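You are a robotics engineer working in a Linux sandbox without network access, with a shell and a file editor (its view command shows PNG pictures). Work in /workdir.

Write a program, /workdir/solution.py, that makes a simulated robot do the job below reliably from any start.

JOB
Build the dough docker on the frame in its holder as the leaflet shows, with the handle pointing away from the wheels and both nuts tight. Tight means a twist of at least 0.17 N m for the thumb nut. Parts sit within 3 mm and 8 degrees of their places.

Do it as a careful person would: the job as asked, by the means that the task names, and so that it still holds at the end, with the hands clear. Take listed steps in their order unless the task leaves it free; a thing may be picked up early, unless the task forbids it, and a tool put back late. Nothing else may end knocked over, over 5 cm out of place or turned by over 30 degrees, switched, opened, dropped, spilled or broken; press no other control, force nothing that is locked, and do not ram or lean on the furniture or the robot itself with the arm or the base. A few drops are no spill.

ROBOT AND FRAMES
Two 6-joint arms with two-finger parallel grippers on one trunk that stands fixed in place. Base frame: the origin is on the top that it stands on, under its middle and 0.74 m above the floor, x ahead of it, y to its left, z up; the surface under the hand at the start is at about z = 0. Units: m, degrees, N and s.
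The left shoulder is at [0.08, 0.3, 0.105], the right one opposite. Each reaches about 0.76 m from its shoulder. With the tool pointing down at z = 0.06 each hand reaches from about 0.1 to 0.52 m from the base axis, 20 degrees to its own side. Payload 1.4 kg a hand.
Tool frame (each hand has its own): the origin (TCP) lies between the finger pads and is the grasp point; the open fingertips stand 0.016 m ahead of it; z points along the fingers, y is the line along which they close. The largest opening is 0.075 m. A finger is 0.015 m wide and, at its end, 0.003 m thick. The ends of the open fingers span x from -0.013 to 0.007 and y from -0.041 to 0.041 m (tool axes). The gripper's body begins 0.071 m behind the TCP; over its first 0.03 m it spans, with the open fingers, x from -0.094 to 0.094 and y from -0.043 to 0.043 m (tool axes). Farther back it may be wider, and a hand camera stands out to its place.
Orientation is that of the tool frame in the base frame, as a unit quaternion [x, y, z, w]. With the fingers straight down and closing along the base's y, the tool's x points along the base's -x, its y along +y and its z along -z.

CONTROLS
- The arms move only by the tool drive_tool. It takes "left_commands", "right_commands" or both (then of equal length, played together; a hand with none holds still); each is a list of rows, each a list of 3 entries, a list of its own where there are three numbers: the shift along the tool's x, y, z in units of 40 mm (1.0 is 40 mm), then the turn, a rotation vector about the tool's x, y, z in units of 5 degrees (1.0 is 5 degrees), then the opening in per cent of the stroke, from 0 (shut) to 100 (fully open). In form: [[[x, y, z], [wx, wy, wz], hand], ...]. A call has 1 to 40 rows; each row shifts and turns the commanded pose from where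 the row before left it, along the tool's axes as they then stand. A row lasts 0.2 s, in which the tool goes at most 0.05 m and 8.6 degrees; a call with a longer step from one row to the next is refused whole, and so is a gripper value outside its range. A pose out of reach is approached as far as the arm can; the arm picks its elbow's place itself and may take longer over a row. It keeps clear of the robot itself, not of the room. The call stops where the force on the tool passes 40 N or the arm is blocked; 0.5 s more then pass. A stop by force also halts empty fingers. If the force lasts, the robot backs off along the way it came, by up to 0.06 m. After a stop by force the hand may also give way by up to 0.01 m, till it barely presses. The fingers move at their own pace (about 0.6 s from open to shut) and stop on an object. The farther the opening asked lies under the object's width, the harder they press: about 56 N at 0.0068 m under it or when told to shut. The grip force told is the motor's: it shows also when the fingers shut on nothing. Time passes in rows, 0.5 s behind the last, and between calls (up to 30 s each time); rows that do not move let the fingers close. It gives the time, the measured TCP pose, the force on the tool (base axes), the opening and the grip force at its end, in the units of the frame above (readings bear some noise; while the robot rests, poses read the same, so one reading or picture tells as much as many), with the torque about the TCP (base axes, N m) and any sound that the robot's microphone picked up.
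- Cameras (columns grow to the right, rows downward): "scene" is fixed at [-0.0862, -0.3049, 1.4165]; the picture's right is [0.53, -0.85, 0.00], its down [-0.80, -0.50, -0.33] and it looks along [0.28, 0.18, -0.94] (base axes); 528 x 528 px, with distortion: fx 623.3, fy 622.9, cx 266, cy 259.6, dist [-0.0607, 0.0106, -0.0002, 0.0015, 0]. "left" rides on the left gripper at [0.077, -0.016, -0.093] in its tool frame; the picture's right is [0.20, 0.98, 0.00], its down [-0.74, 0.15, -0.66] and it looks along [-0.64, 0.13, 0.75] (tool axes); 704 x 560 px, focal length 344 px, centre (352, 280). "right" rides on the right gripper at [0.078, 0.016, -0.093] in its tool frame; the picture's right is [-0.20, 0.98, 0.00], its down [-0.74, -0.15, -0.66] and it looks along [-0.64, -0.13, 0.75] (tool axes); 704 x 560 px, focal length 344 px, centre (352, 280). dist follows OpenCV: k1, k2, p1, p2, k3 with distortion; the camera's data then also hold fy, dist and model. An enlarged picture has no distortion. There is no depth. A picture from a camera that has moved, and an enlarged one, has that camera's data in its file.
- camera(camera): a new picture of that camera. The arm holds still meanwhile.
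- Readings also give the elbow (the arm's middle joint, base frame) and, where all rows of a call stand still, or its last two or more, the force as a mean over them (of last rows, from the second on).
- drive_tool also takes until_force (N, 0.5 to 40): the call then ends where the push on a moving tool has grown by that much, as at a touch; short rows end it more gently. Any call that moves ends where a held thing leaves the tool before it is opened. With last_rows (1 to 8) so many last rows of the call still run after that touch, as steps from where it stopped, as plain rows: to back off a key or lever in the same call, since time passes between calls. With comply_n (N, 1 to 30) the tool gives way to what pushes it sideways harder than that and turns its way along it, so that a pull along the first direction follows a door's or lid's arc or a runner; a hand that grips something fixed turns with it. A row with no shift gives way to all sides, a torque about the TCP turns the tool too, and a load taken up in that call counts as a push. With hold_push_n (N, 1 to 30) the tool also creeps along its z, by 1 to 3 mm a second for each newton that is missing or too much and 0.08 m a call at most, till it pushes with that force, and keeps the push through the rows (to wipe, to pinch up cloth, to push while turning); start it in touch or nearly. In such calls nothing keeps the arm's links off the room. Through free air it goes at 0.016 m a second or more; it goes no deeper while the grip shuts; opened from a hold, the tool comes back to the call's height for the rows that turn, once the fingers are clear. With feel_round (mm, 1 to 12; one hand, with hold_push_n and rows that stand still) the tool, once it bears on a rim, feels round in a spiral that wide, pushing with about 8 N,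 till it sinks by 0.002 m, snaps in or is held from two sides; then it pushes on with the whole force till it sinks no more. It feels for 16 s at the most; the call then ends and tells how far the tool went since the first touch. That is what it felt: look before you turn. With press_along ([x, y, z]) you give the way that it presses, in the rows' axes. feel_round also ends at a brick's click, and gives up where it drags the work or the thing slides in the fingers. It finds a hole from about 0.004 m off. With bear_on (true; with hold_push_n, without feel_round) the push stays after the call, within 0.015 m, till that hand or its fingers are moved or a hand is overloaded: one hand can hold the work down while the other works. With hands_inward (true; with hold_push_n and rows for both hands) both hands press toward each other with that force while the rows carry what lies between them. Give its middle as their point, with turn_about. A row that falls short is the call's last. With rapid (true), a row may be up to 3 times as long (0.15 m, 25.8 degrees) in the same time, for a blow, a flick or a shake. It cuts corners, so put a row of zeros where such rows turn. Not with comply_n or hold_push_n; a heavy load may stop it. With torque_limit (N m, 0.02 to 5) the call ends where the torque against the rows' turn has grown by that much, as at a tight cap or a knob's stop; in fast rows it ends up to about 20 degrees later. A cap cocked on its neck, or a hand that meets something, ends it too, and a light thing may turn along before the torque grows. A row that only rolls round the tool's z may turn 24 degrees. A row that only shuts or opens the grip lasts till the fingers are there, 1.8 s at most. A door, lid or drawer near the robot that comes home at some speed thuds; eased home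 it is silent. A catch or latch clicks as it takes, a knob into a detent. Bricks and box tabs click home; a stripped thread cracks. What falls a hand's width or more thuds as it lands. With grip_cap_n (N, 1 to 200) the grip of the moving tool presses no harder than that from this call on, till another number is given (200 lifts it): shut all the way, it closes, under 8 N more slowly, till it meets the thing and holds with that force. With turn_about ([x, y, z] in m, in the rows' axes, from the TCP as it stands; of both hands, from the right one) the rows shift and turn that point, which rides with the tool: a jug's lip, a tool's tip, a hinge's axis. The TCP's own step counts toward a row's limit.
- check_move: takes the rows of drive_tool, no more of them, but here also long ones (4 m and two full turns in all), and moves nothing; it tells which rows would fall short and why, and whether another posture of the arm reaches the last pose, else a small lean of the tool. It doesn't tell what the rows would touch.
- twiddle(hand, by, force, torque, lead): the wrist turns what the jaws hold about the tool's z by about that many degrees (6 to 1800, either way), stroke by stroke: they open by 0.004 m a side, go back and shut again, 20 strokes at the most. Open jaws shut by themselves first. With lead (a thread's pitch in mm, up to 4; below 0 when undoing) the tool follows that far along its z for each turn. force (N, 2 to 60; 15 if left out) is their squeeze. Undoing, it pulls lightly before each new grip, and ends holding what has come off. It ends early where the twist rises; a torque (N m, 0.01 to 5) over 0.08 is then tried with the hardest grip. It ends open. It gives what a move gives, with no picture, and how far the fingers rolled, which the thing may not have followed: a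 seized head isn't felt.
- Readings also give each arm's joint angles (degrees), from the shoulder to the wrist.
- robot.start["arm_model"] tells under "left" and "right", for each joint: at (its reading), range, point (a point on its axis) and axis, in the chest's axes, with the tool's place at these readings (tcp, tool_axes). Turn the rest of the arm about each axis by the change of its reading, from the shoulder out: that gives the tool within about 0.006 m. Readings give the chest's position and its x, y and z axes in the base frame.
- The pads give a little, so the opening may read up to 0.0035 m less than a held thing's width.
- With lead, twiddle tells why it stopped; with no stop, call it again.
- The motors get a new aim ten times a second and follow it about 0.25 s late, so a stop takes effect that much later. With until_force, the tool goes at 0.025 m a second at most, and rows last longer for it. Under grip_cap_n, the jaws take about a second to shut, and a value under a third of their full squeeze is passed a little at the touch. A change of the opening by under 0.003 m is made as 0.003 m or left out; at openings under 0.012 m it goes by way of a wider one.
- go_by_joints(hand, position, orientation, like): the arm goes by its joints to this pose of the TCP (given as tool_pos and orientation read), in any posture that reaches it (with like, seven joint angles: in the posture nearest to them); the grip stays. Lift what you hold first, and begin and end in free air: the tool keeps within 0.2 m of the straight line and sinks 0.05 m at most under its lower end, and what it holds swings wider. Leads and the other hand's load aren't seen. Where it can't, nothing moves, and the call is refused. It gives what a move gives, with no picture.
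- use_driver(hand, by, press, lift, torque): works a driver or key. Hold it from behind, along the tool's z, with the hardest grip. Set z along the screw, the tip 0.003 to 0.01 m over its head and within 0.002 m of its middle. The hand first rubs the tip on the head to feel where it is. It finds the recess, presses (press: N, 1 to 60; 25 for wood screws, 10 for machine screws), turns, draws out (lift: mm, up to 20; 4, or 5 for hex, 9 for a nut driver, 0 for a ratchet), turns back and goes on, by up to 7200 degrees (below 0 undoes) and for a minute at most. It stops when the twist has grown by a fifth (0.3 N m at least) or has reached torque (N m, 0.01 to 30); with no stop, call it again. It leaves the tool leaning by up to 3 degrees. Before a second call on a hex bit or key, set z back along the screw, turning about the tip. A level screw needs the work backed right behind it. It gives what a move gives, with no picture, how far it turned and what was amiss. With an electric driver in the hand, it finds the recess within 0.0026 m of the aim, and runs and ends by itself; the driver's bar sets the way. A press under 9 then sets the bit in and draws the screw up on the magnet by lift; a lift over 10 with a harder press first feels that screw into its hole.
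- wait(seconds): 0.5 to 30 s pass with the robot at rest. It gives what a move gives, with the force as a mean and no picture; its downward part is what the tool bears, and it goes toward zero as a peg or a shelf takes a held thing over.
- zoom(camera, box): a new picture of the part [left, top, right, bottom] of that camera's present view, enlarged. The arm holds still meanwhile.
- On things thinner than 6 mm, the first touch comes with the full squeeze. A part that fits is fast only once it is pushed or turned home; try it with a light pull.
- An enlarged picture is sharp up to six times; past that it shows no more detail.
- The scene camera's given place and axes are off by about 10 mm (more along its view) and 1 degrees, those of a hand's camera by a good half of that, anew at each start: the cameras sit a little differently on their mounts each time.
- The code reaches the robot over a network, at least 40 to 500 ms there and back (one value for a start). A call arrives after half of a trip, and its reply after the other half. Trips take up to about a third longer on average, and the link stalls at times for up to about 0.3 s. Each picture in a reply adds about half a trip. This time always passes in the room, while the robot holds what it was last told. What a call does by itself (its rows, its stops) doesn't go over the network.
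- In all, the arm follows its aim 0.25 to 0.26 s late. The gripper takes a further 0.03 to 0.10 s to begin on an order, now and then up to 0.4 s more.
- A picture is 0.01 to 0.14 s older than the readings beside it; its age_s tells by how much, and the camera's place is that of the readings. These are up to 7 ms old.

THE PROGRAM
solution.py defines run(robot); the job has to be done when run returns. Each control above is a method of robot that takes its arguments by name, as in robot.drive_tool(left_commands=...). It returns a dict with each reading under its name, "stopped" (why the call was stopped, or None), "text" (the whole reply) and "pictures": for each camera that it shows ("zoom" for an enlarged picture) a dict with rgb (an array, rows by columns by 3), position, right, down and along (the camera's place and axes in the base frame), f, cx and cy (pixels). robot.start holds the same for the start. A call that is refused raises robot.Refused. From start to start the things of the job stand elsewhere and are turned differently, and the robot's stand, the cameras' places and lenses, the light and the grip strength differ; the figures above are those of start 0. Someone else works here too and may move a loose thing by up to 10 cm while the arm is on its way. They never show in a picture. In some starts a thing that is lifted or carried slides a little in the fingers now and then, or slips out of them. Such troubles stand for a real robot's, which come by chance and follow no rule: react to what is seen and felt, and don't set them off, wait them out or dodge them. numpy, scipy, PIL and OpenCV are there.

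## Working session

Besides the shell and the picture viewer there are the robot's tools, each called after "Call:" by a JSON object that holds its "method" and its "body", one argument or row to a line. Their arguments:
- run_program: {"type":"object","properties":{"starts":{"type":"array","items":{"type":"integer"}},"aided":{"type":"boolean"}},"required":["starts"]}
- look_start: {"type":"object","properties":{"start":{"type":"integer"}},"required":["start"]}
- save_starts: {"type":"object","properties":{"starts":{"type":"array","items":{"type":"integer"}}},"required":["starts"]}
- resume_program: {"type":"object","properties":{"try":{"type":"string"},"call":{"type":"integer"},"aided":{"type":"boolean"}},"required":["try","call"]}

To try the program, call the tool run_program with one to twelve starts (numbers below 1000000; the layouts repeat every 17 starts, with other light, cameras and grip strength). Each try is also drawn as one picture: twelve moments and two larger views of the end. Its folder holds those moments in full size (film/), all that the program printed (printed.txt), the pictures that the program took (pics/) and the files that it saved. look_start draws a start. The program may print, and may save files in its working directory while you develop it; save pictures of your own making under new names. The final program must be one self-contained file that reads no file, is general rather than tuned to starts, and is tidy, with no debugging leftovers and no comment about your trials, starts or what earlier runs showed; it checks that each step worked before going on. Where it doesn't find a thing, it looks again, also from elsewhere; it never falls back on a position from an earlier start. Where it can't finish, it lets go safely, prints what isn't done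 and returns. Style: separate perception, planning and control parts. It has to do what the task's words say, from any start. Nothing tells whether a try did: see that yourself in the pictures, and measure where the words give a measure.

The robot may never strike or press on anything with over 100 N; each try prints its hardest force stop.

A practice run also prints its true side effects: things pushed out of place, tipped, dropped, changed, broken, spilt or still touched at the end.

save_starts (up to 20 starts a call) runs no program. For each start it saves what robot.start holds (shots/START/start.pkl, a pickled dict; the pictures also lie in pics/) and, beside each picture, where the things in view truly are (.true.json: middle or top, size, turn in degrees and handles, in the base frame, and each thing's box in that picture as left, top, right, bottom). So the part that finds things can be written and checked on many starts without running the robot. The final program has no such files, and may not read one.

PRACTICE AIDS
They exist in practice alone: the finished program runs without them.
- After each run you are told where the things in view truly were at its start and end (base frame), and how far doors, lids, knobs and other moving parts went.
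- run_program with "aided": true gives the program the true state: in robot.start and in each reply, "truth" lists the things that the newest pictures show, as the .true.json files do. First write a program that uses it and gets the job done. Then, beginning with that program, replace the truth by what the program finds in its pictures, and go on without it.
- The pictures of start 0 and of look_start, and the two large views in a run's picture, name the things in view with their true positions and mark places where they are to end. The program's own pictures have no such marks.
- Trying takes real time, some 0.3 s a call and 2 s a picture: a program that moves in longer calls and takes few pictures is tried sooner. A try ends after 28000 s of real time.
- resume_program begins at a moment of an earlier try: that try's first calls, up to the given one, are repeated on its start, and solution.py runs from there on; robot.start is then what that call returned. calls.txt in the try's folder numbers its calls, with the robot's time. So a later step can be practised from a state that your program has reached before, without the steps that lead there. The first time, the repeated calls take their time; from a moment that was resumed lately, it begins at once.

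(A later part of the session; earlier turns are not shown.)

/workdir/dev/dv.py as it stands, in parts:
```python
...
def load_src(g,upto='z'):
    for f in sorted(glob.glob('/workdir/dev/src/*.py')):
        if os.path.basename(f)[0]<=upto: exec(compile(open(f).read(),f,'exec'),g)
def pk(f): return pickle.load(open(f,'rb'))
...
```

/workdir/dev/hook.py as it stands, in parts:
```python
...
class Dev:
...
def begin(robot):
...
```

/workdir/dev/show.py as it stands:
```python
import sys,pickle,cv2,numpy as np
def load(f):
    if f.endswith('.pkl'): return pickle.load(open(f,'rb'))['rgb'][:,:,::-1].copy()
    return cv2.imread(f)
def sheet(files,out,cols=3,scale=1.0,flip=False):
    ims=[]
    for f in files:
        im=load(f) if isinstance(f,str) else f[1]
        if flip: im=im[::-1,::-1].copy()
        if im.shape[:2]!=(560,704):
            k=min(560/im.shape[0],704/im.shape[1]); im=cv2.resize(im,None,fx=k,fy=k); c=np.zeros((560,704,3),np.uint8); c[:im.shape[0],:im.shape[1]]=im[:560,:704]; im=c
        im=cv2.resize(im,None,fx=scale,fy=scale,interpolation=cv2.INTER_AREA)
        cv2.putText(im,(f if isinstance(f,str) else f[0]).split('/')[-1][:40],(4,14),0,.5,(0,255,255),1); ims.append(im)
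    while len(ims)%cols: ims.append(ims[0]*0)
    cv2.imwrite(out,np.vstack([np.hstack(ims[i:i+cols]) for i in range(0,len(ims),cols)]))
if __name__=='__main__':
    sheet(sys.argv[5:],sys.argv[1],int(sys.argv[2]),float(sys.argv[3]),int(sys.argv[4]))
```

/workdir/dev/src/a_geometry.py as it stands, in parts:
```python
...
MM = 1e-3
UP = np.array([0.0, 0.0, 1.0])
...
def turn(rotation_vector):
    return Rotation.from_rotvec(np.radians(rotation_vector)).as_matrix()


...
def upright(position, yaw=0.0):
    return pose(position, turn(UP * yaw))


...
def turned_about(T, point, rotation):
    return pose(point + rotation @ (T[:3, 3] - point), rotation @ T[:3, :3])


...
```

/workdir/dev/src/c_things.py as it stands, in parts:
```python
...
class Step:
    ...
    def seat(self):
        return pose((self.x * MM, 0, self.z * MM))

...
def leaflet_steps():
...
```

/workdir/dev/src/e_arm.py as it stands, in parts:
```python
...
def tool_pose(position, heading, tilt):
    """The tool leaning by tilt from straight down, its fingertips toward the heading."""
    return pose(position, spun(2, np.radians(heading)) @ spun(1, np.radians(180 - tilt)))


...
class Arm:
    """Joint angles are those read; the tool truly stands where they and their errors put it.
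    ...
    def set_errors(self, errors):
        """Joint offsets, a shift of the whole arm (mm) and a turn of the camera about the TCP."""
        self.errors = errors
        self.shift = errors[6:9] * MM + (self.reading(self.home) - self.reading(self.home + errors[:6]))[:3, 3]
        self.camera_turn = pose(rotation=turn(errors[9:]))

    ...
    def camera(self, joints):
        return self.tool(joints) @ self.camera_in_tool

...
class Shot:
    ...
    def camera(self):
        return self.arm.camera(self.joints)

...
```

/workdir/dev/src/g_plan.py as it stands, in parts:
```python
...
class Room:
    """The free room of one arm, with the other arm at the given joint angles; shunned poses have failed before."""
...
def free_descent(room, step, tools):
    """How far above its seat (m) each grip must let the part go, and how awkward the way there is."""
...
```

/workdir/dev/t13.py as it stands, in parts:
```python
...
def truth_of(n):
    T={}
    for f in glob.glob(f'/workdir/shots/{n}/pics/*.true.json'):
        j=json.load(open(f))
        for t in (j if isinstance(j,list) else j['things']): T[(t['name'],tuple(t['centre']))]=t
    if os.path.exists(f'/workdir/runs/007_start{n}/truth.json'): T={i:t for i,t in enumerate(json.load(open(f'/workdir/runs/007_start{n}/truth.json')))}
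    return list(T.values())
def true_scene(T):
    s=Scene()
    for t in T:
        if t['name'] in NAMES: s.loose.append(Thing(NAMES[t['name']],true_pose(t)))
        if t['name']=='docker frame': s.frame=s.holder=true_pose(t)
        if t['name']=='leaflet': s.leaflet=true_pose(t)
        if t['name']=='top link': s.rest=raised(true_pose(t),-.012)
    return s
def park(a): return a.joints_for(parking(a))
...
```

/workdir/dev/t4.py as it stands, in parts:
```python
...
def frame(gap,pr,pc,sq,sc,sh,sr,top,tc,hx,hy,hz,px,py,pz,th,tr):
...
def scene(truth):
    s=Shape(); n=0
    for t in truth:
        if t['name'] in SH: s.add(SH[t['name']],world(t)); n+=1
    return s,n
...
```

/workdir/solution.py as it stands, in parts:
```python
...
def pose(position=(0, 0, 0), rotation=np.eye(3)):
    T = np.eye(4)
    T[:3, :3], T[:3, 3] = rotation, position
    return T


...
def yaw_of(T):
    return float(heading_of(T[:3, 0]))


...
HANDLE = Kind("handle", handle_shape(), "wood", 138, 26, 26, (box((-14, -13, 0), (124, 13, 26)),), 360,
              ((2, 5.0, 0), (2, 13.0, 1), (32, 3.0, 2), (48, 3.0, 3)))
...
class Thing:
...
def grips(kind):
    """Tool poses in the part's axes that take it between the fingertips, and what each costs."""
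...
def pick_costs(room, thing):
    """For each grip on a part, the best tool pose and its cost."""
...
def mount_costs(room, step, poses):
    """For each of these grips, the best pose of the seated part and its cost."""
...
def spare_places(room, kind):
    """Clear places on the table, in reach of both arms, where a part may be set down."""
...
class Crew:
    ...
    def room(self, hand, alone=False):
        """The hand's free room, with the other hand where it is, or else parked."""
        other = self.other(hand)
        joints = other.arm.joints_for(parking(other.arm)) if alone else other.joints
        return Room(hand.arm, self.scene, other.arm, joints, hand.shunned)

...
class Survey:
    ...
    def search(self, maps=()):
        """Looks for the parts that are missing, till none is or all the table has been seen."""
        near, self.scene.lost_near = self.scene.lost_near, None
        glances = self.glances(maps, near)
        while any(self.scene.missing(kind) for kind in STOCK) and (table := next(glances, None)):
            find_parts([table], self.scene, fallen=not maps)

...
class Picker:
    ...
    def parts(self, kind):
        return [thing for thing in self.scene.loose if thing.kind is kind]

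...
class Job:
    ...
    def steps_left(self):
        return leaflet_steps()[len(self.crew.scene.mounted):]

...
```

```bash
cd /workdir/runs; grep -l -i handle */log.txt */printed.txt 2>/dev/null | tr '\n' ' '; echo; for r in 013_start0 016_start0 016_start11 ; do echo == $r; grep -i -n "handle" $r/log.txt | cut -c1-200 | head -8; done; awk '$1>=614' 020_start7/log.txt | cut -c1-200 | grep -v "held\|frame 0\|watch" | head -30
```

```text
010_start0/log.txt 012_start0/log.txt 014_start0/log.txt 016_start0/log.txt 016_start11/log.txt 016_start15/log.txt 016_start7/log.txt 018_start0/log.txt 018_start11/log.txt 018_start7/log.txt 020_start0/log.txt 020_start7/log.txt 002_start0/printed.txt 003_start0/printed.txt 020_start0/printed.txt 020_start7/printed.txt 
== 013_start0
== 016_start0
3:  26    28 known ['wheel', 'spacer ring', 'wheel', 'spacer ring', 'wheel', 'spacer ring', 'wheel', 'spacer ring', 'wheel', 'sleeve', 'sleeve', 'handle', 'top link', 'thumb nut', 'thumb nut']
== 016_start11
3:  26    30 known ['wheel', 'spacer ring', 'wheel', 'spacer ring', 'wheel', 'spacer ring', 'wheel', 'spacer ring', 'wheel', 'sleeve', 'sleeve', 'handle', 'top link', 'thumb nut', 'thumb nut']
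 615   771 fused [ 25.1   0.8 137.4] lean [ 0.1 -0.5] true mid [ 80.    1.  148.5] tilt 2 frame tilt 0
 616   774    settle [ 0.7 -0.5 -0.8]
 619   776 fused [ 25.4   0.7 130.4] lean [ 0.8 -0.1] true mid [ 82.   -0.  141.5] tilt 2 frame tilt 0
 619   776 EDGE 133.0 None 130.38 [-1.1 -1.1 -3.8]
 622   779 fused [ 25.1   0.8 136.5] lean [0.4 0.7] true mid [ 81.    1.  147.5] tilt 2 frame tilt 0
 625   782 fused [ 25.2   0.5 137.3] lean [ 0.3 -0.1] true mid [ 82.   -0.  148.5] tilt 2 frame tilt 0
 626   785    settle [ 0.   0.4 -0.8]
 629   786 fused [ 25.6  -0.  130.1] lean [ 0.9 -0.6] true mid [ 82.   -1.  140.5] tilt 2 frame tilt 0
 629   786 EDGE 133.0 None 130.1 [ 0.2 -0.6 -3.1]
 632   790 fused [ 25.5  -0.  136.9] lean [ 0.8 -0.4] true mid [ 82.   -0.  147.5] tilt 2 frame tilt 0
 635   793 fused [ 25.1  -0.5 137.4] lean [-0.   0.7] true mid [ 81.   -0.  148.5] tilt 2 frame tilt 0
 636   796    settle [ 0.8 -0.5 -1.2]
 637   797    settle [-0.1  1.2 -1.4]
 638   798    settle [-0.3 -0.7 -0.6]
 641   799 fused [ 25.2   0.3 130.6] lean [ 0.8 -0.8] true mid [ 82.   -0.  141.5] tilt 2 frame tilt 0
 641   799 EDGE 133.0 None 130.62 [-0.3 -1.3 -3.8]
 644   803 fused [ 25.2   0.3 138.5] lean [ 0.4 -0.7] true mid [ 81.   -0.  149.5] tilt 2 frame tilt 0
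 647   806 fused [ 25.9   0.1 137.1] lean [-0.   0.2] true mid [ 82.   -0.  148.5] tilt 1 frame tilt 0
 650   815 SETBACK the handle does not go onto its post
 650   815 seat -90/-42 inf
 650   815 SETBACK there is no place to set the handle down
 650   815 seat -90/-42 inf
 650   815 SETBACK there is no place to set the handle down
 650   815 seat -90/-42 inf
 650   815 SETBACK there is no place to set the handle down
 650   815 seat -90/-42 inf
 650   815 SETBACK there is no place to set the handle down
 650   815 seat -90/-42 inf
 650   815 SETBACK there is no place to set the handle down
 650   815 END real 1390 cpu 112
```

```bash
cd /workdir/runs; for r in 010_start0 012_start0 014_start0 016_start11 016_start15 018_start11; do echo == $r; grep -i -n "handle" $r/log.txt | cut -c1-220 | tail -6; done; echo; sed -n 1,40p 018_start11/log.txt | cut -c1-200
```

```text
== 010_start0
3:  26    28 known ['wheel', 'spacer ring', 'wheel', 'spacer ring', 'wheel', 'spacer ring', 'wheel', 'spacer ring', 'wheel', 'sleeve', 'sleeve', 'handle', 'top link', 'thumb nut', 'thumb nut']
== 012_start0
23: 197   213 {'stopped': None, 'text': "left hand would fall short: row 1, 2, 3, 4 (row 1: the arm would meet the robot's body; short by 0.009 m and 0.0 degrees; another posture of the arm reaches the last pose)", 'left
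== 014_start0
119: 392   421 PLAN handle on the square post, 43 mm up right [ 0.41 -0.19] -82/30 90/30 6.5 True
120: 394   428 sight handle 0.73 246 [ 0.38 -2.5   0.59] 1.92 est-true [-0.05 -2.24 -0.82] yaw 0.7 true tilt 0 est 1.9
== 016_start11
3:  26    30 known ['wheel', 'spacer ring', 'wheel', 'spacer ring', 'wheel', 'spacer ring', 'wheel', 'spacer ring', 'wheel', 'sleeve', 'sleeve', 'handle', 'top link', 'thumb nut', 'thumb nut']
== 016_start15
3:  26    39 known ['wheel', 'spacer ring', 'wheel', 'spacer ring', 'wheel', 'spacer ring', 'wheel', 'spacer ring', 'wheel', 'sleeve', 'sleeve', 'handle', 'top link', 'thumb nut', 'thumb nut']
== 018_start11
3:  26    30 known ['wheel', 'spacer ring', 'wheel', 'spacer ring', 'wheel', 'spacer ring', 'wheel', 'spacer ring', 'wheel', 'sleeve', 'sleeve', 'handle', 'top link', 'thumb nut', 'thumb nut']

   6     2 mount left 0.62 [-2.93 -3.35  0.99]
  12     6 mount right 0.64 [ 2.8  -0.57  2.61]
  26    30 known ['wheel', 'spacer ring', 'wheel', 'spacer ring', 'wheel', 'spacer ring', 'wheel', 'spacer ring', 'wheel', 'sleeve', 'sleeve', 'handle', 'top link', 'thumb nut', 'thumb nut']
  29    34 calib left 0.74 883
  32    36 calib left 0.71 716
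  35    39 calib left 0.59 363
  35    39 skip view 0.02 -45
  38    42 calib left 0.57 351
  38    42 errors [-0.   -0.12 -0.16 -3.6   0.42 -1.15 -0.    0.   -0.77 -0.17 -0.14  0.  ] [470.03 -39.24 -45.07]
  42    49 calib right 0.82 732
  45    52 calib right 0.76 795
  48    55 calib right 0.56 399
  51    59 calib right 0.62 413
  54    62 calib right 0.57 375
  54    62 errors [-0.29  0.22  0.11 -1.12  0.81 -0.96  0.16  0.92 -0.23  0.46 -0.4  -0.02] [469.04 -41.43 -45.1 ]
  55    66 checkpoint ready 55
  55    66 PLAN top link on both studs, 112 mm up right [ 0.54 -0.27] -45/25 120/25 7.7 False
  57    69 sight top link 0.86 229 [ 0.36  1.32 -2.35] 0.73 est-true [ 0.38  1.37 -2.35] yaw 0.1 true tilt 0 est 0.7
  58    71    settle [ 0.36 -0.85 -0.15]
  59    73 gripped 27.0 20.5
  61    74 held 0.69 210 [-0.77 -0.16  0.59] [-0.62 -0.   -0.1 ] est-true [ 0.84  1.84 -1.91] yaw 0.2 true tilt 0 est 0.7
  65    84 PLAN top link on both studs, 112 mm up left [0.26 0.06] -60/40 -45/40 0.3 True
  68    93 sight top link 0.71 269 [ 4.08 -6.73  0.85] 1.66 est-true [ 1.98 -1.77  0.85] yaw -0.4 true tilt 0 est 1.7
  69    95    settle [2.27 0.65 0.93]
  70    96    settle [0.18 1.06 0.16]
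  71    98 gripped 27.0 21.4
  73    99 held 0.66 222 [-0.65  0.49  0.62] [-0.91 -0.11 -0.37] est-true [ 2.   -2.11  1.1 ] yaw 0.4 true tilt 1 est 1.2
  74   102 lookout 63 50/40 [[ 0.37 -0.15  0.17]]
  76   105 held 0.62 219 [-0.23 -0.08  0.13] [ 1.09  0.23 -0.21] est-true [3.21 0.12 0.09] yaw -0.2 true tilt 1 est 1.5
  76   105 frame 0.65 243 [ -3.4  -1.1 160. ] lean [ 1.3 -0.9] est-true [2.44 0.46 0.57] yaw -0.0 true tilt 0 est 0.1
  77   105 watch 0.54 0.7 239 [ -4.1  -0.7 160.5] lean [ 1.2 -1.1]
  77   105 fused [ -4.2  -1.2 160.5] lean [ 1.1 -1. ] true mid [ -3.5  -2.1 164.5] tilt 1 frame tilt 0
  78   107    settle [-1.9   0.89 -3.89]
  79   108    settle [-2.21  0.53 -2.5 ]
  80   108 held 0.62 219 [-0.07  0.    0.01] [-0.19  0.33 -0.47] est-true [ 3.28  1.   -0.21] yaw 0.4 true tilt 1 est 1.0
  80   108 frame 0.69 206 [ -0.5  -2.4 151.2] lean [1.3 0.1] est-true [2.5  1.13 1.1 ] yaw 0.1 true tilt 0 est 0.3
  81   108 watch 0.57 0.74 239 [ -1.7  -2.  152.1] lean [0.9 0.1]
  81   108 fused [ -1.8  -2.6 152. ] lean [0.9 0.1] true mid [ -1.4  -2.8 156.5] tilt 1 frame tilt 0
  82   110    settle [-0.67  0.92 -1.63]
  83   110    settle [-1.5   0.12 -2.08]
```

```bash
cd /workdir/dev; export OMP_NUM_THREADS=1; cat dv.py; cat > cpl.py <<'E'
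"""load a checkpoint offline"""
from dv import *
load_src(globals(),'m')
exec(open('/workdir/dev/hook.py').read().split('_run = run')[0])
class Fake:
    Refused=Exception
    def __init__(s,start): s.start=start
def load_cp(run,call):
    global RESUME,ORIGIN
    d=glob.glob('/workdir/runs/'+run)[0]; RESUME='%s/cp/%04d.pkl'%(d,call); o=d
    while not os.path.exists(o+'/start.pkl'): o=re.search(r"ORIGIN = '(.*)/start.pkl'",open(o+'/solution.py').read()).group(1)
    ORIGIN=o+'/start.pkl'
    cwd=os.getcwd(); os.chdir('/tmp'); job=begin(Fake({'clock':1})); os.chdir(cwd); Dev.log=sys.stdout
    return job
E
cat > t36.py <<'E'
from cpl import *
import cpl
for run,call in (('020_start7',519),('020_start0',377)):
    job=load_cp(run,call); crew=job.crew; step=job.steps_left[0]; G=grips(HANDLE)[0]
    print(run,step,[h.arm.errors[:6] for h in crew.hands], crew.scene.leaflet[:2,3]*1e3, job.picker.parts(HANDLE)[0].pose[:2,3]*1e3, yaw_of(job.picker.parts(HANDLE)[0].pose))
    for h in crew.hands:
        r=crew.room(h,True); c=mount_costs(r,step,G)[1].reshape(4,2,-1)
        stops=[Thing(HANDLE,T) for T in spare_places(r,HANDLE)]
        p=np.min([pick_costs(r,s)[1] for s in stops],axis=0).reshape(4,2,-1)
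        for i in range(4):
            for k in range(2):
                if np.isfinite(c[i,k]).any(): print(' ',h.side,HANDLE.sites[i][:2],k*180,' '.join('%d:%.0f+%.0f'%(t,x,y) for t,x,y in zip(range(-50,61,5),c[i,k],p[i,k]) if np.isfinite(x)))
E
python t36.py
```

```text
"""dev helpers: load the sources, pictures, overlays"""
import glob,pickle,json,sys,os
import numpy as np, cv2
from show import sheet
np.set_printoptions(precision=2,suppress=True,linewidth=170)
def load_src(g,upto='z'):
    for f in sorted(glob.glob('/workdir/dev/src/*.py')):
        if os.path.basename(f)[0]<=upto: exec(compile(open(f).read(),f,'exec'),g)
def pk(f): return pickle.load(open(f,'rb'))
def campose(d):
    R=np.column_stack([d['right'],d['down'],d['along']]); u,_,v=np.linalg.svd(R); T=np.eye(4); T[:3,:3]=u@v; T[:3,3]=d['position']; return T
def overlay(g,pic,items,scale=1,crop=None):
    im=cv2.resize(pic.rgb[:,:,::-1].copy(),None,fx=scale,fy=scale,interpolation=cv2.INTER_CUBIC)
    allp=[]
    for k,(shape,T) in enumerate(items):
        for _,P,n in g['visible_edges'](shape,[pic],T):
            U=(pic.project(P)+.5)*scale-.5; allp.append(U)
            for u in U: cv2.circle(im,(int(round(u[0]*16)),int(round(u[1]*16))),12,[(255,0,255),(0,255,255),(255,255,0)][k%3],-1,cv2.LINE_AA,4)
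    if crop and allp:
        U=np.vstack(allp); a=np.maximum(U.min(0)-crop,0).astype(int); b=(U.max(0)+crop).astype(int); im=im[a[1]:b[1],a[0]:b[0]]
    return im
def dbgview(g,f):
    d=pk(f); sh=g['Shape'](); sh.solids=d['blind']
    return d,g['View']([g['Picture'](*p) for p in d['pics']],sh)
def overlay(g,view,items,scale=1,crop=None,gamma=1):
    pic=view.pictures[0]; im=(255*(pic.rgb[:,:,::-1]/255.)**gamma).astype(np.uint8)
    im=cv2.resize(im,None,fx=scale,fy=scale,interpolation=cv2.INTER_CUBIC); allp=[]
    for k,(shape,T) in enumerate(items):
        for _,P,n in g['View']([pic],view.blind).edges(shape,T):
            U=(pic.project(P)+.5)*scale-.5; allp.append(U)
            for u in U: cv2.circle(im,(int(round(u[0]*16)),int(round(u[1]*16))),14,[(255,0,255),(0,255,255),(255,255,0)][k%3],-1,cv2.LINE_AA,4)
    if crop and allp:
        U=np.vstack(allp); a=np.maximum(U.min(0)-crop,0).astype(int); b=(U.max(0)+crop).astype(int); im=im[a[1]:b[1],a[0]:b[0]]
    return im
020_start7 handle on the square post, 43 mm up [array([-0.1,  0.1,  0.3, -0.1,  2. , -1.5]), array([-0. ,  0.1, -0.1, -3.5, -1.3,  4. ])] [581.3 -90. ] [153.2 -52.7] 27.666666300945096
  right (2, 5.0) 0 -50:1+inf -45:1+inf -40:2+inf -35:3+inf
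  right (2, 5.0) 180 45:4+inf 50:2+inf 55:1+inf 60:1+inf
  right (2, 13.0) 0 -50:1+inf -45:1+inf -40:2+inf
  right (2, 13.0) 180 50:3+inf 55:1+inf 60:1+inf
  right (32, 3.0) 0 -50:1+inf -45:2+inf -40:3+inf
  right (32, 3.0) 180 50:4+inf 55:2+inf 60:2+inf
  right (48, 3.0) 0 -50:2+inf -45:3+inf -40:4+17
  right (48, 3.0) 180 55:4+inf 60:4+inf
020_start0 handle on the square post, 43 mm up [array([-0.5, -0.2, -0. , -2.1,  2.6, -0.5]), array([-0. ,  0. ,  0.1,  5.6,  0.8,  0.9])] [593.8 -45. ] [ 412.9 -187.2] 97.16703154673536
  right (2, 5.0) 0 -50:3+inf -45:3+inf -40:3+inf -35:3+inf -30:3+inf -25:4+6 -20:4+3
  right (2, 5.0) 180 30:3+0 35:1+0 40:1+inf 45:1+inf 50:1+inf 55:1+inf 60:1+inf
  right (2, 13.0) 0 -50:3+inf -45:3+inf -40:3+inf -35:3+inf -30:3+8 -25:4+5 -20:4+4
  right (2, 13.0) 180 35:1+1 40:1+2 45:1+inf 50:1+inf 55:1+inf 60:1+inf
  right (32, 3.0) 0 -50:2+inf -45:1+inf -40:1+inf -35:1+inf -30:1+10 -25:2+6 -20:2+4 -15:4+4
  right (32, 3.0) 180 30:2+1 35:1+1 40:1+1 45:1+1 50:1+inf 55:1+inf 60:1+inf
  right (48, 3.0) 0 -50:2+inf -45:1+inf -40:1+13 -35:1+10 -30:1+7 -25:1+6 -20:2+5 -15:4+4
  right (48, 3.0) 180 30:2+2 35:1+2 40:1+2 45:1+2 50:1+inf 55:1+inf 60:1+inf
```

```bash
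cd /workdir/dev; export OMP_NUM_THREADS=1; cat > t37.py <<'E'
from t13 import *
np.set_printoptions(precision=1,linewidth=220)
def wood(x,heading,tilt,roll,depth=5):
    R=tool_pose((0,0,0),heading,tilt)[:3,:3]
    lowest=R@(np.copysign(7.0,tilt),0,16); over=R@(np.interp(tilt,(-25,25),(-1,1))*3.5,0,16)
    T=pose(np.array([x-over[0],0,13-depth-lowest[2]])*MM,R)
    return turned_about(T,UP*13*MM,turn([roll,0,0]))
tilts=range(-40,51,10)
for n in map(int,sys.argv[1:]):
  for err in (-4,):
    st=pk(f'/workdir/shots/{n}/start.pkl'); arms=[Arm(h,st) for h in ('left','right')]; s=true_scene(truth_of(n)); steps=leaflet_steps()
    for a in arms: e=np.zeros(12); e[3]=err; a.set_errors(e)
    if s.leaflet is None: s.leaflet=s.frame@upright((0,0,0),90)@pose((.14,-.03,0))
    for step in steps[:10]:
        s.loose.remove([x for x in s.loose if x.kind is step.kind][0]) if [x for x in s.loose if x.kind is step.kind] else 0; s.mounted.append(Thing(step.kind,s.frame@step.seat))
    step=steps[10]; print('layout',n,'err',err,s.frame[:2,3]*1e3,yaw_of(s.frame))
    for a,b in (arms,arms[::-1]):
        r=Room(a,s,b,park(b))
        for x in (28,45):
          for h in (0,180):
            for roll in (-110,-90,-70,-45,-30,-20,-10,0,10,20,30,45,70,90,110):
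                G=np.array([wood(x,h,t,roll) for t in tilts]); c=mount_costs(r,step,G)[1]
                if np.isfinite(c).any(): print(' ',a.side,x,h,'roll',roll,' '.join('%d:%.0f'%(t,v) for t,v in zip(tilts,c) if np.isfinite(v)))
E
python t37.py 11 15 | grep -v " 45 [01]"
```

```text
layout 11 err -4 [467. -42.] -45.00000000000001
  left 28 0 roll 70 40:1
  left 28 0 roll 90 20:4 30:2 40:2
  right 28 0 roll 30 0:0 10:0
  right 28 0 roll 45 -30:4 -20:1 -10:1 0:1 10:0 20:0
  right 28 0 roll 70 -40:2 -30:1 -20:1 -10:1 0:1 10:1 20:1 30:1 40:1
  right 28 0 roll 90 -10:1 0:1 10:1 20:1 30:1 40:1
  right 28 180 roll 70 0:2 10:1 20:2 30:5
layout 15 err -4 [450.  90.] -89.99999999999999
  left 28 0 roll 30 0:0 10:0
  left 28 0 roll 45 -10:1 0:1 10:0 20:0
  left 28 0 roll 70 -30:2 -20:1 -10:1 0:1 10:1 20:1 30:1 40:1
  left 28 0 roll 90 -20:2 -10:2 0:1 10:1 20:1
  left 28 180 roll 70 0:2 10:5
  left 28 180 roll 90 10:2 20:2 30:5
  right 28 0 roll 45 -40:2 -30:3
  right 28 0 roll 70 -40:1 -30:1 -20:1 -10:1 0:3
  right 28 0 roll 90 -40:1 -30:1 -20:1 -10:1 0:1 10:2 20:2
  right 28 180 roll 0 50:1
  right 28 180 roll 10 40:0 50:1
  right 28 180 roll 20 30:0 40:0 50:1
  right 28 180 roll 30 30:0 40:0 50:0
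  right 28 180 roll 45 20:0 30:0 40:0 50:0
  right 28 180 roll 70 0:2 10:1 20:1 30:1 40:0 50:1
  right 28 180 roll 90 10:1 20:1 30:1 40:1 50:1
```

```bash
cd /workdir/dev; export OMP_NUM_THREADS=1; cat > t38.py <<'E'
from t13 import *
np.set_printoptions(precision=1,linewidth=220)
for n in map(int,sys.argv[1:]):
  for err in (-4,4):
    st=pk(f'/workdir/shots/{n}/start.pkl'); arms=[Arm(h,st) for h in ('left','right')]; s=true_scene(truth_of(n)); steps=leaflet_steps()
    for a in arms: e=np.zeros(12); e[3]=err; a.set_errors(e)
    if s.leaflet is None: s.leaflet=s.frame@upright((0,0,0),90)@pose((.14,-.03,0))
    for step in steps[:10]:
        s.loose.remove([x for x in s.loose if x.kind is step.kind][0]) if [x for x in s.loose if x.kind is step.kind] else 0; s.mounted.append(Thing(step.kind,s.frame@step.seat))
    step=steps[10]; print('layout',n,'err',err,s.frame[:2,3]*1e3,yaw_of(s.frame)); G=grips(HANDLE)[0]
    for a,b in (arms,arms[::-1]):
        r=Room(a,s,b,park(b)); left,worst=[x.reshape(4,2,-1) for x in free_descent(r,step,s.frame@step.seat@G)]
        for i in range(2):
          for h in range(2):
            if np.isfinite(worst[i,h]).any(): print(' ',a.side,HANDLE.sites[i][:2],h*180,' '.join('%d:%.0f(%.0f)'%(t,v,64+l/MM) for t,v,l in zip(range(-50,61,5),worst[i,h],left[i,h]) if np.isfinite(v) and t>0))
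E
python t38.py 0 2 7 11 15
```

```text
layout 0 err -4 [450. -10.] -89.99999999999999
  left (2, 5.0) 0 50:2(105) 55:5(105) 60:8(105)
  left (2, 13.0) 0 50:2(99) 55:1(99) 60:2(105)
  right (2, 5.0) 0 
  right (2, 5.0) 180 45:2(66) 50:1(66) 55:1(66) 60:1(66)
  right (2, 13.0) 0 
  right (2, 13.0) 180 45:3(66) 50:1(66) 55:1(66) 60:1(66)
layout 0 err 4 [450. -10.] -89.99999999999999
  left (2, 5.0) 0 45:1(99) 50:2(105) 55:5(105) 60:8(105)
  left (2, 13.0) 0 45:1(92) 50:1(99) 55:1(99) 60:2(105)
  right (2, 5.0) 0 
  right (2, 5.0) 180 35:1(66) 40:1(66) 45:1(66) 50:1(66) 55:1(66) 60:1(66)
  right (2, 13.0) 0 
  right (2, 13.0) 180 35:2(66) 40:1(66) 45:1(66) 50:1(66) 55:1(66) 60:1(66)
layout 2 err -4 [400. -60.] -89.99999999999999
  left (2, 5.0) 0 45:1(99) 50:2(105) 55:4(105) 60:8(105)
  left (2, 13.0) 0 45:1(92) 50:1(99) 55:1(99) 60:2(105)
  right (2, 5.0) 0 
  right (2, 5.0) 180 35:3(66) 40:1(66) 45:1(66) 50:1(66) 55:1(66) 60:1(66)
  right (2, 13.0) 0 
  right (2, 13.0) 180 40:2(66) 45:1(66) 50:1(66) 55:1(66) 60:1(66)
layout 2 err 4 [400. -60.] -89.99999999999999
  left (2, 5.0) 0 40:0(99) 45:0(99) 50:2(105) 55:4(105) 60:8(105)
  left (2, 13.0) 0 40:1(85) 45:0(92) 50:0(99) 55:1(99) 60:2(105)
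  right (2, 5.0) 0 
  right (2, 5.0) 180 20:3(72) 25:1(72) 30:0(72) 35:1(66) 40:1(66) 45:1(66) 50:1(66) 55:1(66) 60:1(66)
  right (2, 13.0) 0 
  right (2, 13.0) 180 25:2(66) 30:1(66) 35:1(66) 40:1(66) 45:1(66) 50:1(66) 55:1(66) 60:1(66)
layout 7 err -4 [450. -60.] -89.99999999999999
  left (2, 5.0) 0 55:5(105) 60:8(105)
  left (2, 13.0) 0 55:2(99) 60:2(105)
  right (2, 5.0) 0 
  right (2, 5.0) 180 45:4(66) 50:2(66) 55:1(66) 60:1(66)
  right (2, 13.0) 0 
  right (2, 13.0) 180 50:3(66) 55:1(66) 60:1(66)
layout 7 err 4 [450. -60.] -89.99999999999999
  left (2, 5.0) 0 50:2(105) 55:4(105) 60:8(105)
  left (2, 13.0) 0 50:1(99) 55:1(99) 60:2(105)
  right (2, 5.0) 0 
  right (2, 5.0) 180 30:4(66) 35:1(66) 40:1(66) 45:1(66) 50:1(66) 55:1(66) 60:1(66)
  right (2, 13.0) 0 
  right (2, 13.0) 180 35:3(66) 40:1(66) 45:1(66) 50:1(66) 55:1(66) 60:1(66)
layout 11 err -4 [467. -42.] -45.00000000000001
  left (2, 5.0) 0 45:0(99) 50:1(105) 55:4(105) 60:7(105)
  left (2, 13.0) 0 45:0(92) 50:0(99) 55:0(99) 60:1(105)
layout 11 err 4 [467. -42.] -45.00000000000001
  left (2, 5.0) 0 40:0(99) 45:0(99) 50:1(105) 55:4(105) 60:7(105)
  left (2, 13.0) 0 40:2(85) 45:0(92) 50:0(99) 55:0(99) 60:1(105)
layout 15 err -4 [450.  90.] -89.99999999999999
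  left (2, 5.0) 0 45:2(99) 50:2(105) 55:5(105) 60:9(105)
  left (2, 13.0) 0 50:1(99) 55:1(99) 60:2(105)
  right (2, 5.0) 180 55:1(66) 60:1(66)
  right (2, 13.0) 180 55:1(66) 60:1(66)
layout 15 err 4 [450.  90.] -89.99999999999999
  left (2, 5.0) 0 35:1(92) 40:1(99) 45:1(99) 50:2(105) 55:5(105) 60:8(105)
  left (2, 5.0) 180 
  left (2, 13.0) 0 35:2(79) 40:1(85) 45:1(92) 50:1(99) 55:1(99) 60:2(105)
  left (2, 13.0) 180 
  right (2, 5.0) 180 45:1(66) 50:1(66) 55:1(66) 60:1(66)
  right (2, 13.0) 180 50:1(66) 55:1(66) 60:1(66)
```

```bash
cd /workdir; cp solution.py /tmp/sol_dev_020.py; cat > solution.py <<'E'
import numpy as np
from scipy.spatial.transform import Rotation
def run(robot):
    R = Rotation.from_quat(robot.start["right_orientation"]).as_matrix()
    def show(tag, r):
        p = robot.camera(camera="right")
        print(tag, r["stopped"], np.round(r["right_tool_pos"], 4), r["right_wrist_force"], r["right_width"], [(t["name"], np.round(t["centre"], 4).tolist(), t["yaw"], t.get("tilt")) for t in p.get("truth", []) if t["name"] in ("docker handle", "docker frame")])
    def down(mm, hand):
        step = (R.T @ np.array([0, 0, -mm / 1000 / 4]) / 0.04).tolist()
        return robot.drive_tool(right_commands=[[step, [0, 0, 0], hand]] * 4)
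    for k in range(3):
        show("down", down(8, 0))
    show("open", robot.drive_tool(right_commands=[[[0, 0, 0], [0, 0, 0], 55]]))
    show("up", down(-20, 55))
    show("wait", robot.wait(seconds=3))
E
```

```text
(no output)
```

Call:
{"method": "resume_program", "body": {
  "try": "020_start7",
  "call": 609,
  "aided": true
}}

```text
start 7: the program ran to its end; ended at 778 s after 12 calls; force stops 0; side effects: none; picture: runs/021_start7/film.png
truly, at the start (base frame, m): docker wheel middle [0.326, -0.026, 0.007], turned -68.0 degrees; spacer ring middle [0.455, 0.113, 0.005], turned -121.0 degrees; docker wheel middle [0.303, 0.062, 0.007], turned 95.0 degrees; spacer ring middle [0.402, -0.166, 0.005], turned 108.0 degrees; docker wheel middle [0.696, 0.224, 0.007], turned 121.0 degrees; spacer ring middle [0.365, 0.243, 0.005], turned -80.0 degrees; docker wheel middle [0.478, 0.248, 0.007], turned -1.0 degrees; spacer ring middle [0.177, 0.115, 0.005], turned 168.0 degrees; docker wheel middle [0.443, 0.425, 0.007], turned 18.0 degrees; long sleeve middle [0.532, -0.004, 0.021], turned 61.0 degrees; long sleeve middle [0.362, -0.546, 0.021], turned 24.0 degrees; docker handle middle [0.2, -0.032, 0.013], turned 27.0 degrees; top link middle [0.345, -0.27, 0.016], turned -90.0 degrees; thumb nut middle [0.529, -0.282, 0.009], turned -69.0 degrees; thumb nut middle [0.266, -0.255, 0.009], turned 20.0 degrees; docker frame middle [0.45, -0.06, 0.081], turned -90.0 degrees
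truly, at the end (base frame, m): docker wheel middle [0.451, -0.034, 0.099], turned -79.0 degrees; spacer ring middle [0.451, -0.034, 0.064], turned -142.0 degrees; docker wheel middle [0.451, -0.033, 0.076], turned 104.0 degrees; spacer ring middle [0.451, -0.034, 0.04], turned 113.0 degrees; docker wheel middle [0.45, -0.034, 0.123], turned 104.0 degrees; spacer ring middle [0.451, -0.033, 0.087], turned -110.0 degrees; docker wheel middle [0.45, -0.034, 0.052], turned -40.0 degrees; spacer ring middle [0.451, -0.034, 0.111], turned 99.0 degrees; docker wheel middle [0.451, -0.033, 0.028], turned -40.0 degrees; long sleeve middle [0.532, -0.004, 0.021], turned 61.0 degrees; long sleeve middle [0.45, -0.085, 0.042], turned 80.0 degrees; docker handle middle [0.451, -0.142, 0.135], turned -90.0 degrees; top link middle [0.345, -0.27, 0.016], turned -90.0 degrees; thumb nut middle [0.529, -0.282, 0.009], turned -69.0 degrees; thumb nut middle [0.266, -0.255, 0.009], turned 20.0 degrees; docker frame middle [0.45, -0.06, 0.081], turned -90.0 degrees
down None [ 0.4535 -0.1399  0.1464] [1.6, -2.0, 2.6] 0.0248 [('docker handle', [0.451, -0.142, 0.137], -90.0, 6), ('docker frame', [0.451, -0.059, 0.081], -90.0, 0)]
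down None [ 0.4531 -0.1405  0.1445] [2.2, -3.7, 6.9] 0.0248 [('docker handle', [0.451, -0.142, 0.135], -91.0, 8), ('docker frame', [0.451, -0.059, 0.081], -90.0, 0)]
down None [ 0.4536 -0.1405  0.1428] [1.9, -3.6, 7.5] 0.0248 [('docker handle', [0.451, -0.142, 0.134], -91.0, 9), ('docker frame', [0.451, -0.059, 0.081], -90.0, 0)]
open None [ 0.4543 -0.1396  0.133 ] [1.2, -0.9, 3.0] 0.0408 [('docker handle', [0.451, -0.142, 0.135], -90.0, 9), ('docker frame', [0.45, -0.06, 0.081], -90.0, 0)]
up None [ 0.4529 -0.139   0.1436] [4.1, -0.7, 0.0] 0.0408 [('docker handle', [0.451, -0.142, 0.135], -90.0, 9), ('docker frame', [0.45, -0.06, 0.081], -90.0, 0)]
wait None [ 0.4525 -0.1383  0.1433] [-1.4, 0.1, -1.1] 0.0408 [('docker handle', [0.451, -0.142, 0.135], -90.0, 9), ('docker frame', [0.45, -0.06, 0.081], -90.0, 0)]
```

```bash
cd /workdir/dev; cat show.py; ls /workdir/runs/020_start7/dbg | awk -F_ '$1>=524 && $1<=612' | grep jpg | tr '\n' ' '; ls /workdir/runs/021_start7 /workdir/runs/021_start7/pics; cat > /tmp/v.py <<'E'
import pickle,cv2,sys,numpy as np
def pic(f,k=0):
    d=pickle.load(open(f,'rb')); return cv2.imdecode(d['pics'][k][0],cv2.IMREAD_COLOR)[:,:,::-1]
ims=[pic('/workdir/runs/020_start7/dbg/%s.pkl'%n) for n in sys.argv[2:]]
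ims=[(255*(i/255.)**.6).astype(np.uint8) for i in ims]
rows=[np.hstack(ims[i:i+2]) for i in range(0,len(ims),2)]
cv2.imwrite(sys.argv[1],np.vstack(rows))
E
python /tmp/v.py /tmp/a.png 0528_sight 0585_sight 0608_aim 0609_watch 2>&1 | tail -1
```

```text
import sys,pickle,cv2,numpy as np
def load(f):
    if f.endswith('.pkl'): return pickle.load(open(f,'rb'))['rgb'][:,:,::-1].copy()
    return cv2.imread(f)
def sheet(files,out,cols=3,scale=1.0,flip=False):
    ims=[]
    for f in files:
        im=load(f) if isinstance(f,str) else f[1]
        if flip: im=im[::-1,::-1].copy()
        if im.shape[:2]!=(560,704):
            k=min(560/im.shape[0],704/im.shape[1]); im=cv2.resize(im,None,fx=k,fy=k); c=np.zeros((560,704,3),np.uint8); c[:im.shape[0],:im.shape[1]]=im[:560,:704]; im=c
        im=cv2.resize(im,None,fx=scale,fy=scale,interpolation=cv2.INTER_AREA)
        cv2.putText(im,(f if isinstance(f,str) else f[0]).split('/')[-1][:40],(4,14),0,.5,(0,255,255),1); ims.append(im)
    while len(ims)%cols: ims.append(ims[0]*0)
    cv2.imwrite(out,np.vstack([np.hstack(ims[i:i+cols]) for i in range(0,len(ims),cols)]))
if __name__=='__main__':
    sheet(sys.argv[5:],sys.argv[1],int(sys.argv[2]),float(sys.argv[3]),int(sys.argv[4]))
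0524_sight.jpg 0526_sight.jpg 0528_sight.jpg 0543_sight.jpg 0545_sight.jpg 0548_sight.jpg 0562_sight.jpg 0565_sight.jpg 0581_sight.jpg 0584_sight.jpg 0595_aim.jpg 0596_watch.jpg 0598_aim.jpg 0599_watch.jpg 0602_aim.jpg 0603_watch.jpg 0608_aim.jpg 0609_watch.jpg 0611_aim.jpg 0612_watch.jpg /workdir/runs/021_start7:
calls.txt
film
film.png
pics
printed.txt
solution.py

/workdir/runs/021_start7/pics:
660_zoom.json
660_zoom.png
662_right.json
662_right.png
664_right.json
664_right.png
666_right.json
666_right.png
668_right.json
668_right.png
670_right.json
670_right.png
672_right.json
672_right.png
FileNotFoundError: [Errno 2] No such file or directory: '/workdir/runs/020_start7/dbg/0585_sight.pkl'
```

```bash
cd /workdir/dev; python /tmp/v.py /tmp/a.png 0528_sight 0584_sight 0608_aim 0609_watch
```

```text
(no output)
```

View /tmp/a.png

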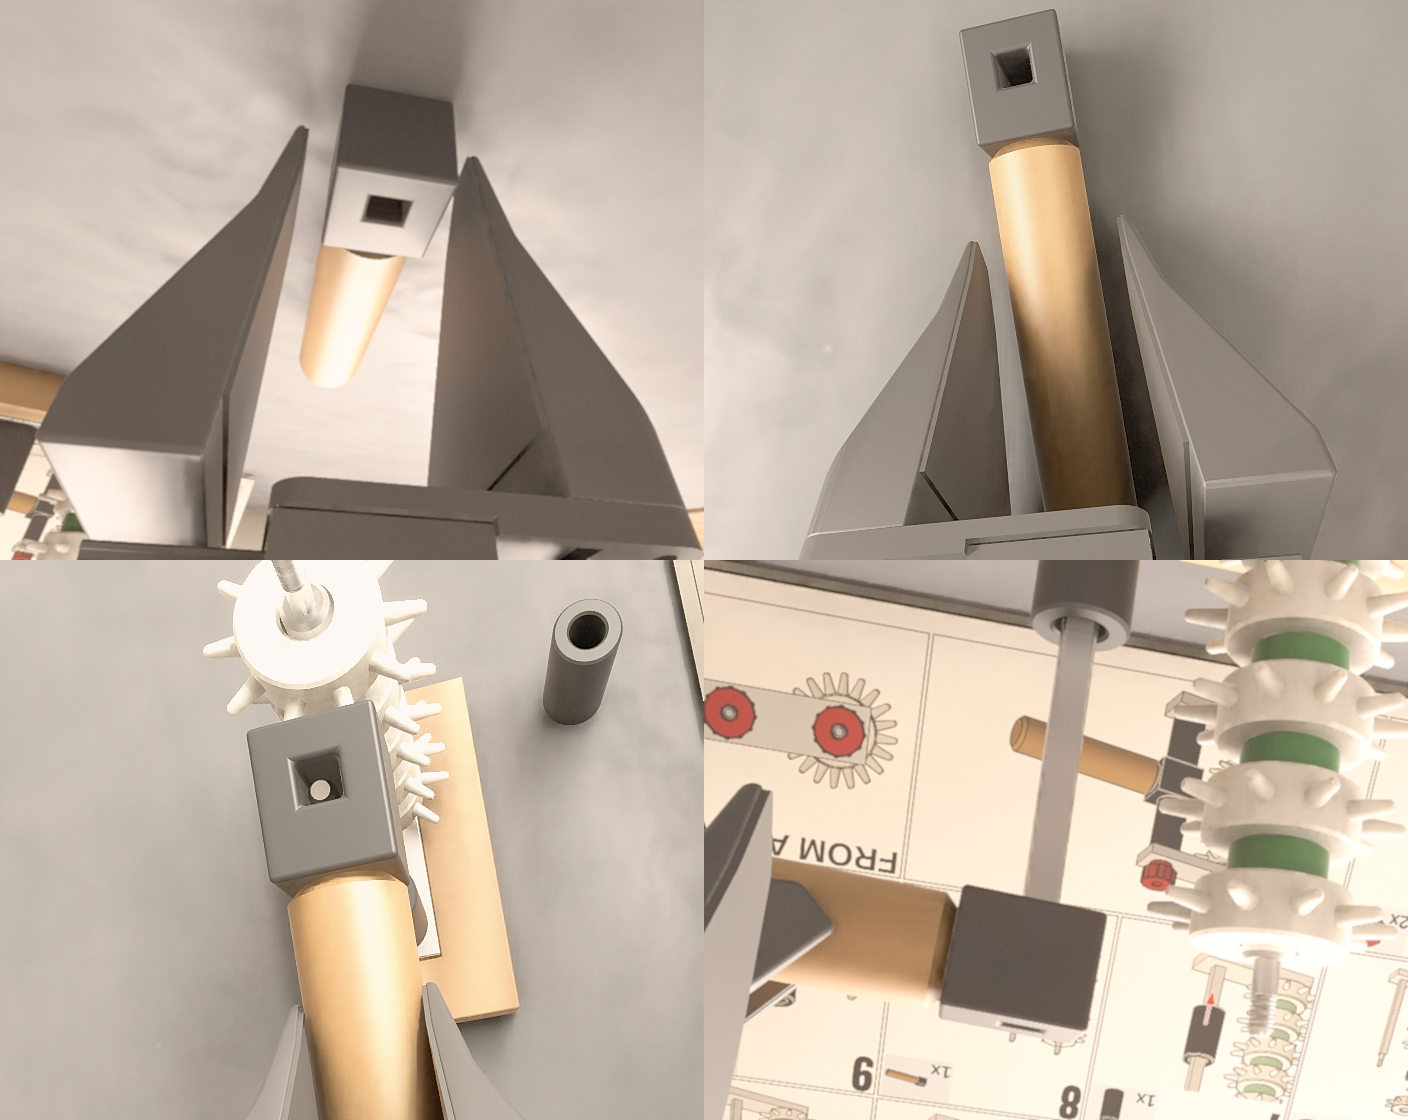

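```bash
cd /workdir/dev; cat ed.py; python - <<'E'
import pickle
s=pickle.load(open('/workdir/shots/0/start.pkl','rb')); print(s['arm_model']['left']['range'])
E
grep -c "" /workdir/runs/020_start7/log.txt; grep -h "refusal\|  >" /workdir/runs/020_start7/log.txt /workdir/runs/020_start0/log.txt | cut -c1-200 | awk '{$1="";$2="";print}' | sed 's/[0-9.]\+/N/g' | sort | uniq -c | sort -rn | head; sed -n 20,75p /workdir/runs/020_start7/log.txt | cut -c1-170
```

```text
def sub(f,a,b):
    f='/workdir/dev/src/'+f; s=open(f).read(); assert s.count(a)==1,(f,a,s.count(a)); open(f,'w').write(s.replace(a,b))
def between(f,a,b,new):
    f='/workdir/dev/src/'+f; s=open(f).read(); i=s.index(a); j=s.index(b,i) if b else len(s); open(f,'w').write(s[:i]+new+s[j:])
[[-148.0, 173.0], [-88.0, 118.0], [0.0, 0.0], [2.0, 175.0], [-88.0, 88.0], [2.0, 178.0], [-118.0, 118.0]]
534
      1   > stopped in row N (right hand): the held thing left the tool; the commanded pose is now the measured one
      1   > heard: thud
  94    88 found wheel 0.55 [328.6 -29.1] 0 est-true [ 2.6 -3.1  0. ] yaw 0.5 true tilt 0 est 0.0
  94    88 found thumb nut 0.78 [ 527.4 -283.8] 0 est-true [-1.6 -1.8 -0.5] yaw 0.0 true tilt 0 est 0.0
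  94    88 found thumb nut 0.76 [ 265.8 -255.1] 0 est-true [-0.2 -0.1 -0.5] yaw 0.0 true tilt 0 est 0.0
  94    88 found spacer ring 0.71 [179.2 123. ] 0 est-true [2.2 8.  0. ] yaw -0.0 true tilt 0 est 0.0
  94    88 found spacer ring 0.69 [369.5 246.4] 0 est-true [4.5 3.4 0. ] yaw -0.0 true tilt 0 est 0.0
  94    88 found spacer ring 0.67 [ 403.7 -166.6] 0 est-true [ 1.7 -0.6  0. ] yaw 0.0 true tilt 0 est 0.0
  94    88 found spacer ring 0.66 [451.8 115.9] 0 est-true [-3.2  2.9  0. ] yaw -0.0 true tilt 0 est 0.0
  94    88 found sleeve 0.82 [ 361.9 -550.4] 0 est-true [-0.1 -4.4  0.5] yaw -0.0 true tilt 0 est 0.0
  94    88 found sleeve 0.76 [533.1  -4.7] 0 est-true [ 1.1 -0.7  0.5] yaw -0.0 true tilt 0 est 0.0
  94    88 found top link 0.86 [ 345.5 -272.2] 0 est-true [ 0.5 -2.2  0. ] yaw 0.1 true tilt 0 est 0.0
  99   110 glance left [0.1 0.5 0.1] 10/0 1
 104   117 glance right [ 0.1 -0.5  0.1] -10/0 1
 109   124 glance left [0.1 0.5 0.1] 130/0 1
 112   129 glance left [0.5 0.4 0.2] 20/25 1
 117   136 glance right [ 0.5 -0.4  0.2] -20/25 1
 120   139 glance right [ 0.5 -0.4  0.2] -55/25 1
 123   143 glance right [ 0.1 -0.5  0.1] -150/0 1
 128   150 glance left [0.2 0.6 0.2] 95/15 1
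 131   153 glance left [0.5 0.5 0.2] 20/30 1
 134   157 glance left [0.5 0.3 0.2] -35/25 1
 139   169 glance right [ 0.1 -0.1  0.1] 130/0 1
 142   176 glance right [ 0.3 -0.5  0.2] -75/15 1
 147   185 glance left [0.1 0.1 0.1] -130/0 1
 152   197 glance right [ 0.5 -0.3  0.2] 35/25 1
 155   200 glance right [ 0.5 -0.2  0.2] 55/25 1
 160   210 glance left [0.5 0.2 0.2] -55/25 1
 163   213 glance left [0.5 0.2 0.2] -20/25 1
 168   221 glance right [ 0.1 -0.5  0.1] -25/0 1
 173   227 glance left [0.1 0.5 0.1] 80/0 1
 176   233 glance left [0.2 0.2 0.1] -110/0 1
 181   244 glance right [ 0.5 -0.4  0.2] 15/25 1
 186   252 glance left [0.3 0.5 0.2] 5/15 1
 186   252 found wheel 0.55 [437.  426.6] 0 est-true [-6.   1.6  0. ] yaw -0.3 true tilt 0 est 0.0
 186   252 checkpoint step 186 real 373 cpu 30
 186   252 PLAN wheel on the round post, 0 mm up left [0.4 0.4] 18/45 1.5 True
 189   256 sight wheel 0.57 [ 3.2 -1.2 -0.4] est-true [-2.8  0.4 -0.4] yaw 0.3 true tilt 0 est 0.0
 190   258    settle [0.6 1.4 1.3]
 191   259    settle [0.5 1.  1.2]
 192   259 sight wheel 0.69 [ 0.4 -0.6 -0.5] est-true [-2.4 -0.2 -0.9] yaw 0.2 true tilt 0 est 0.0
 193   260    settle [-0.1  1.4  0.2]
 194   261    settle [0.2 0.2 0.3]
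 195   262 gripped 35.0 21.6
 197   264 held 0.7 351 [ 0.   0.5 -0.3] [1.  0.3 0.3] est-true [-2.1  0.1 -0.1] yaw 0.5 true tilt 1 est 1.4
 197   264 seat -40/45 1.03
 200   269 held 0.52 351 [-0.3 -0.   0. ] [ 0.1  0.1 -0.1] est-true [ 0.9 -1.1 -0.4] yaw -0.3 true tilt 0 est 0.7
 200   269 frame 0.55 327 [-26.1  -1.6 166.1] lean [0.3 0.5] est-true [ 1.3 -1.1 -0.1] yaw -0.1 true tilt 0 est 0.1
 200   269 fused [-26.1  -1.6 166.1] lean [0.3 0.5] true mid [-26.   -1.  173.5] tilt 0 frame tilt 0
 202   270 held 0.55 351 [ 0.4  0.1 -0.1] [-0.1  0.   0.1] est-true [ 1.9  0.3 -0.1] yaw 0.1 true tilt 0 est 0.4
 202   270 frame 0.6 333 [-25.6   0.1 152.2] lean [0.1 0. ] est-true [ 2.4 -0.1  0.2] yaw 0.1 true tilt 0 est 0.4
 202   270 fused [-25.6   0.1 152.2] lean [0.1 0. ] true mid [-25.    1.  159.5] tilt 0 frame tilt 0
 203   271    settle [-0.4 -0.4 -2.8]
 204   272    settle [-0.   0.3 -2.7]
 205   273    settle [-0.4 -0.7 -2. ]
 207   274 held 0.55 351 [-0.1  0.   0. ] [ 0.  -0.1  0.2] est-true [2.2 0.3 0.7] yaw 0.2 true tilt 0 est 0.6
 207   274 frame 0.6 343 [-26.1   0.3 139. ] lean [0.1 0.3] est-true [ 2.5 -0.5  0. ] yaw -0.1 true tilt 0 est 0.3
 207   274 fused [-26.1   0.3 139. ] lean [0.1 0.3] true mid [-25.    1.  145.5] tilt 0 frame tilt 0
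```

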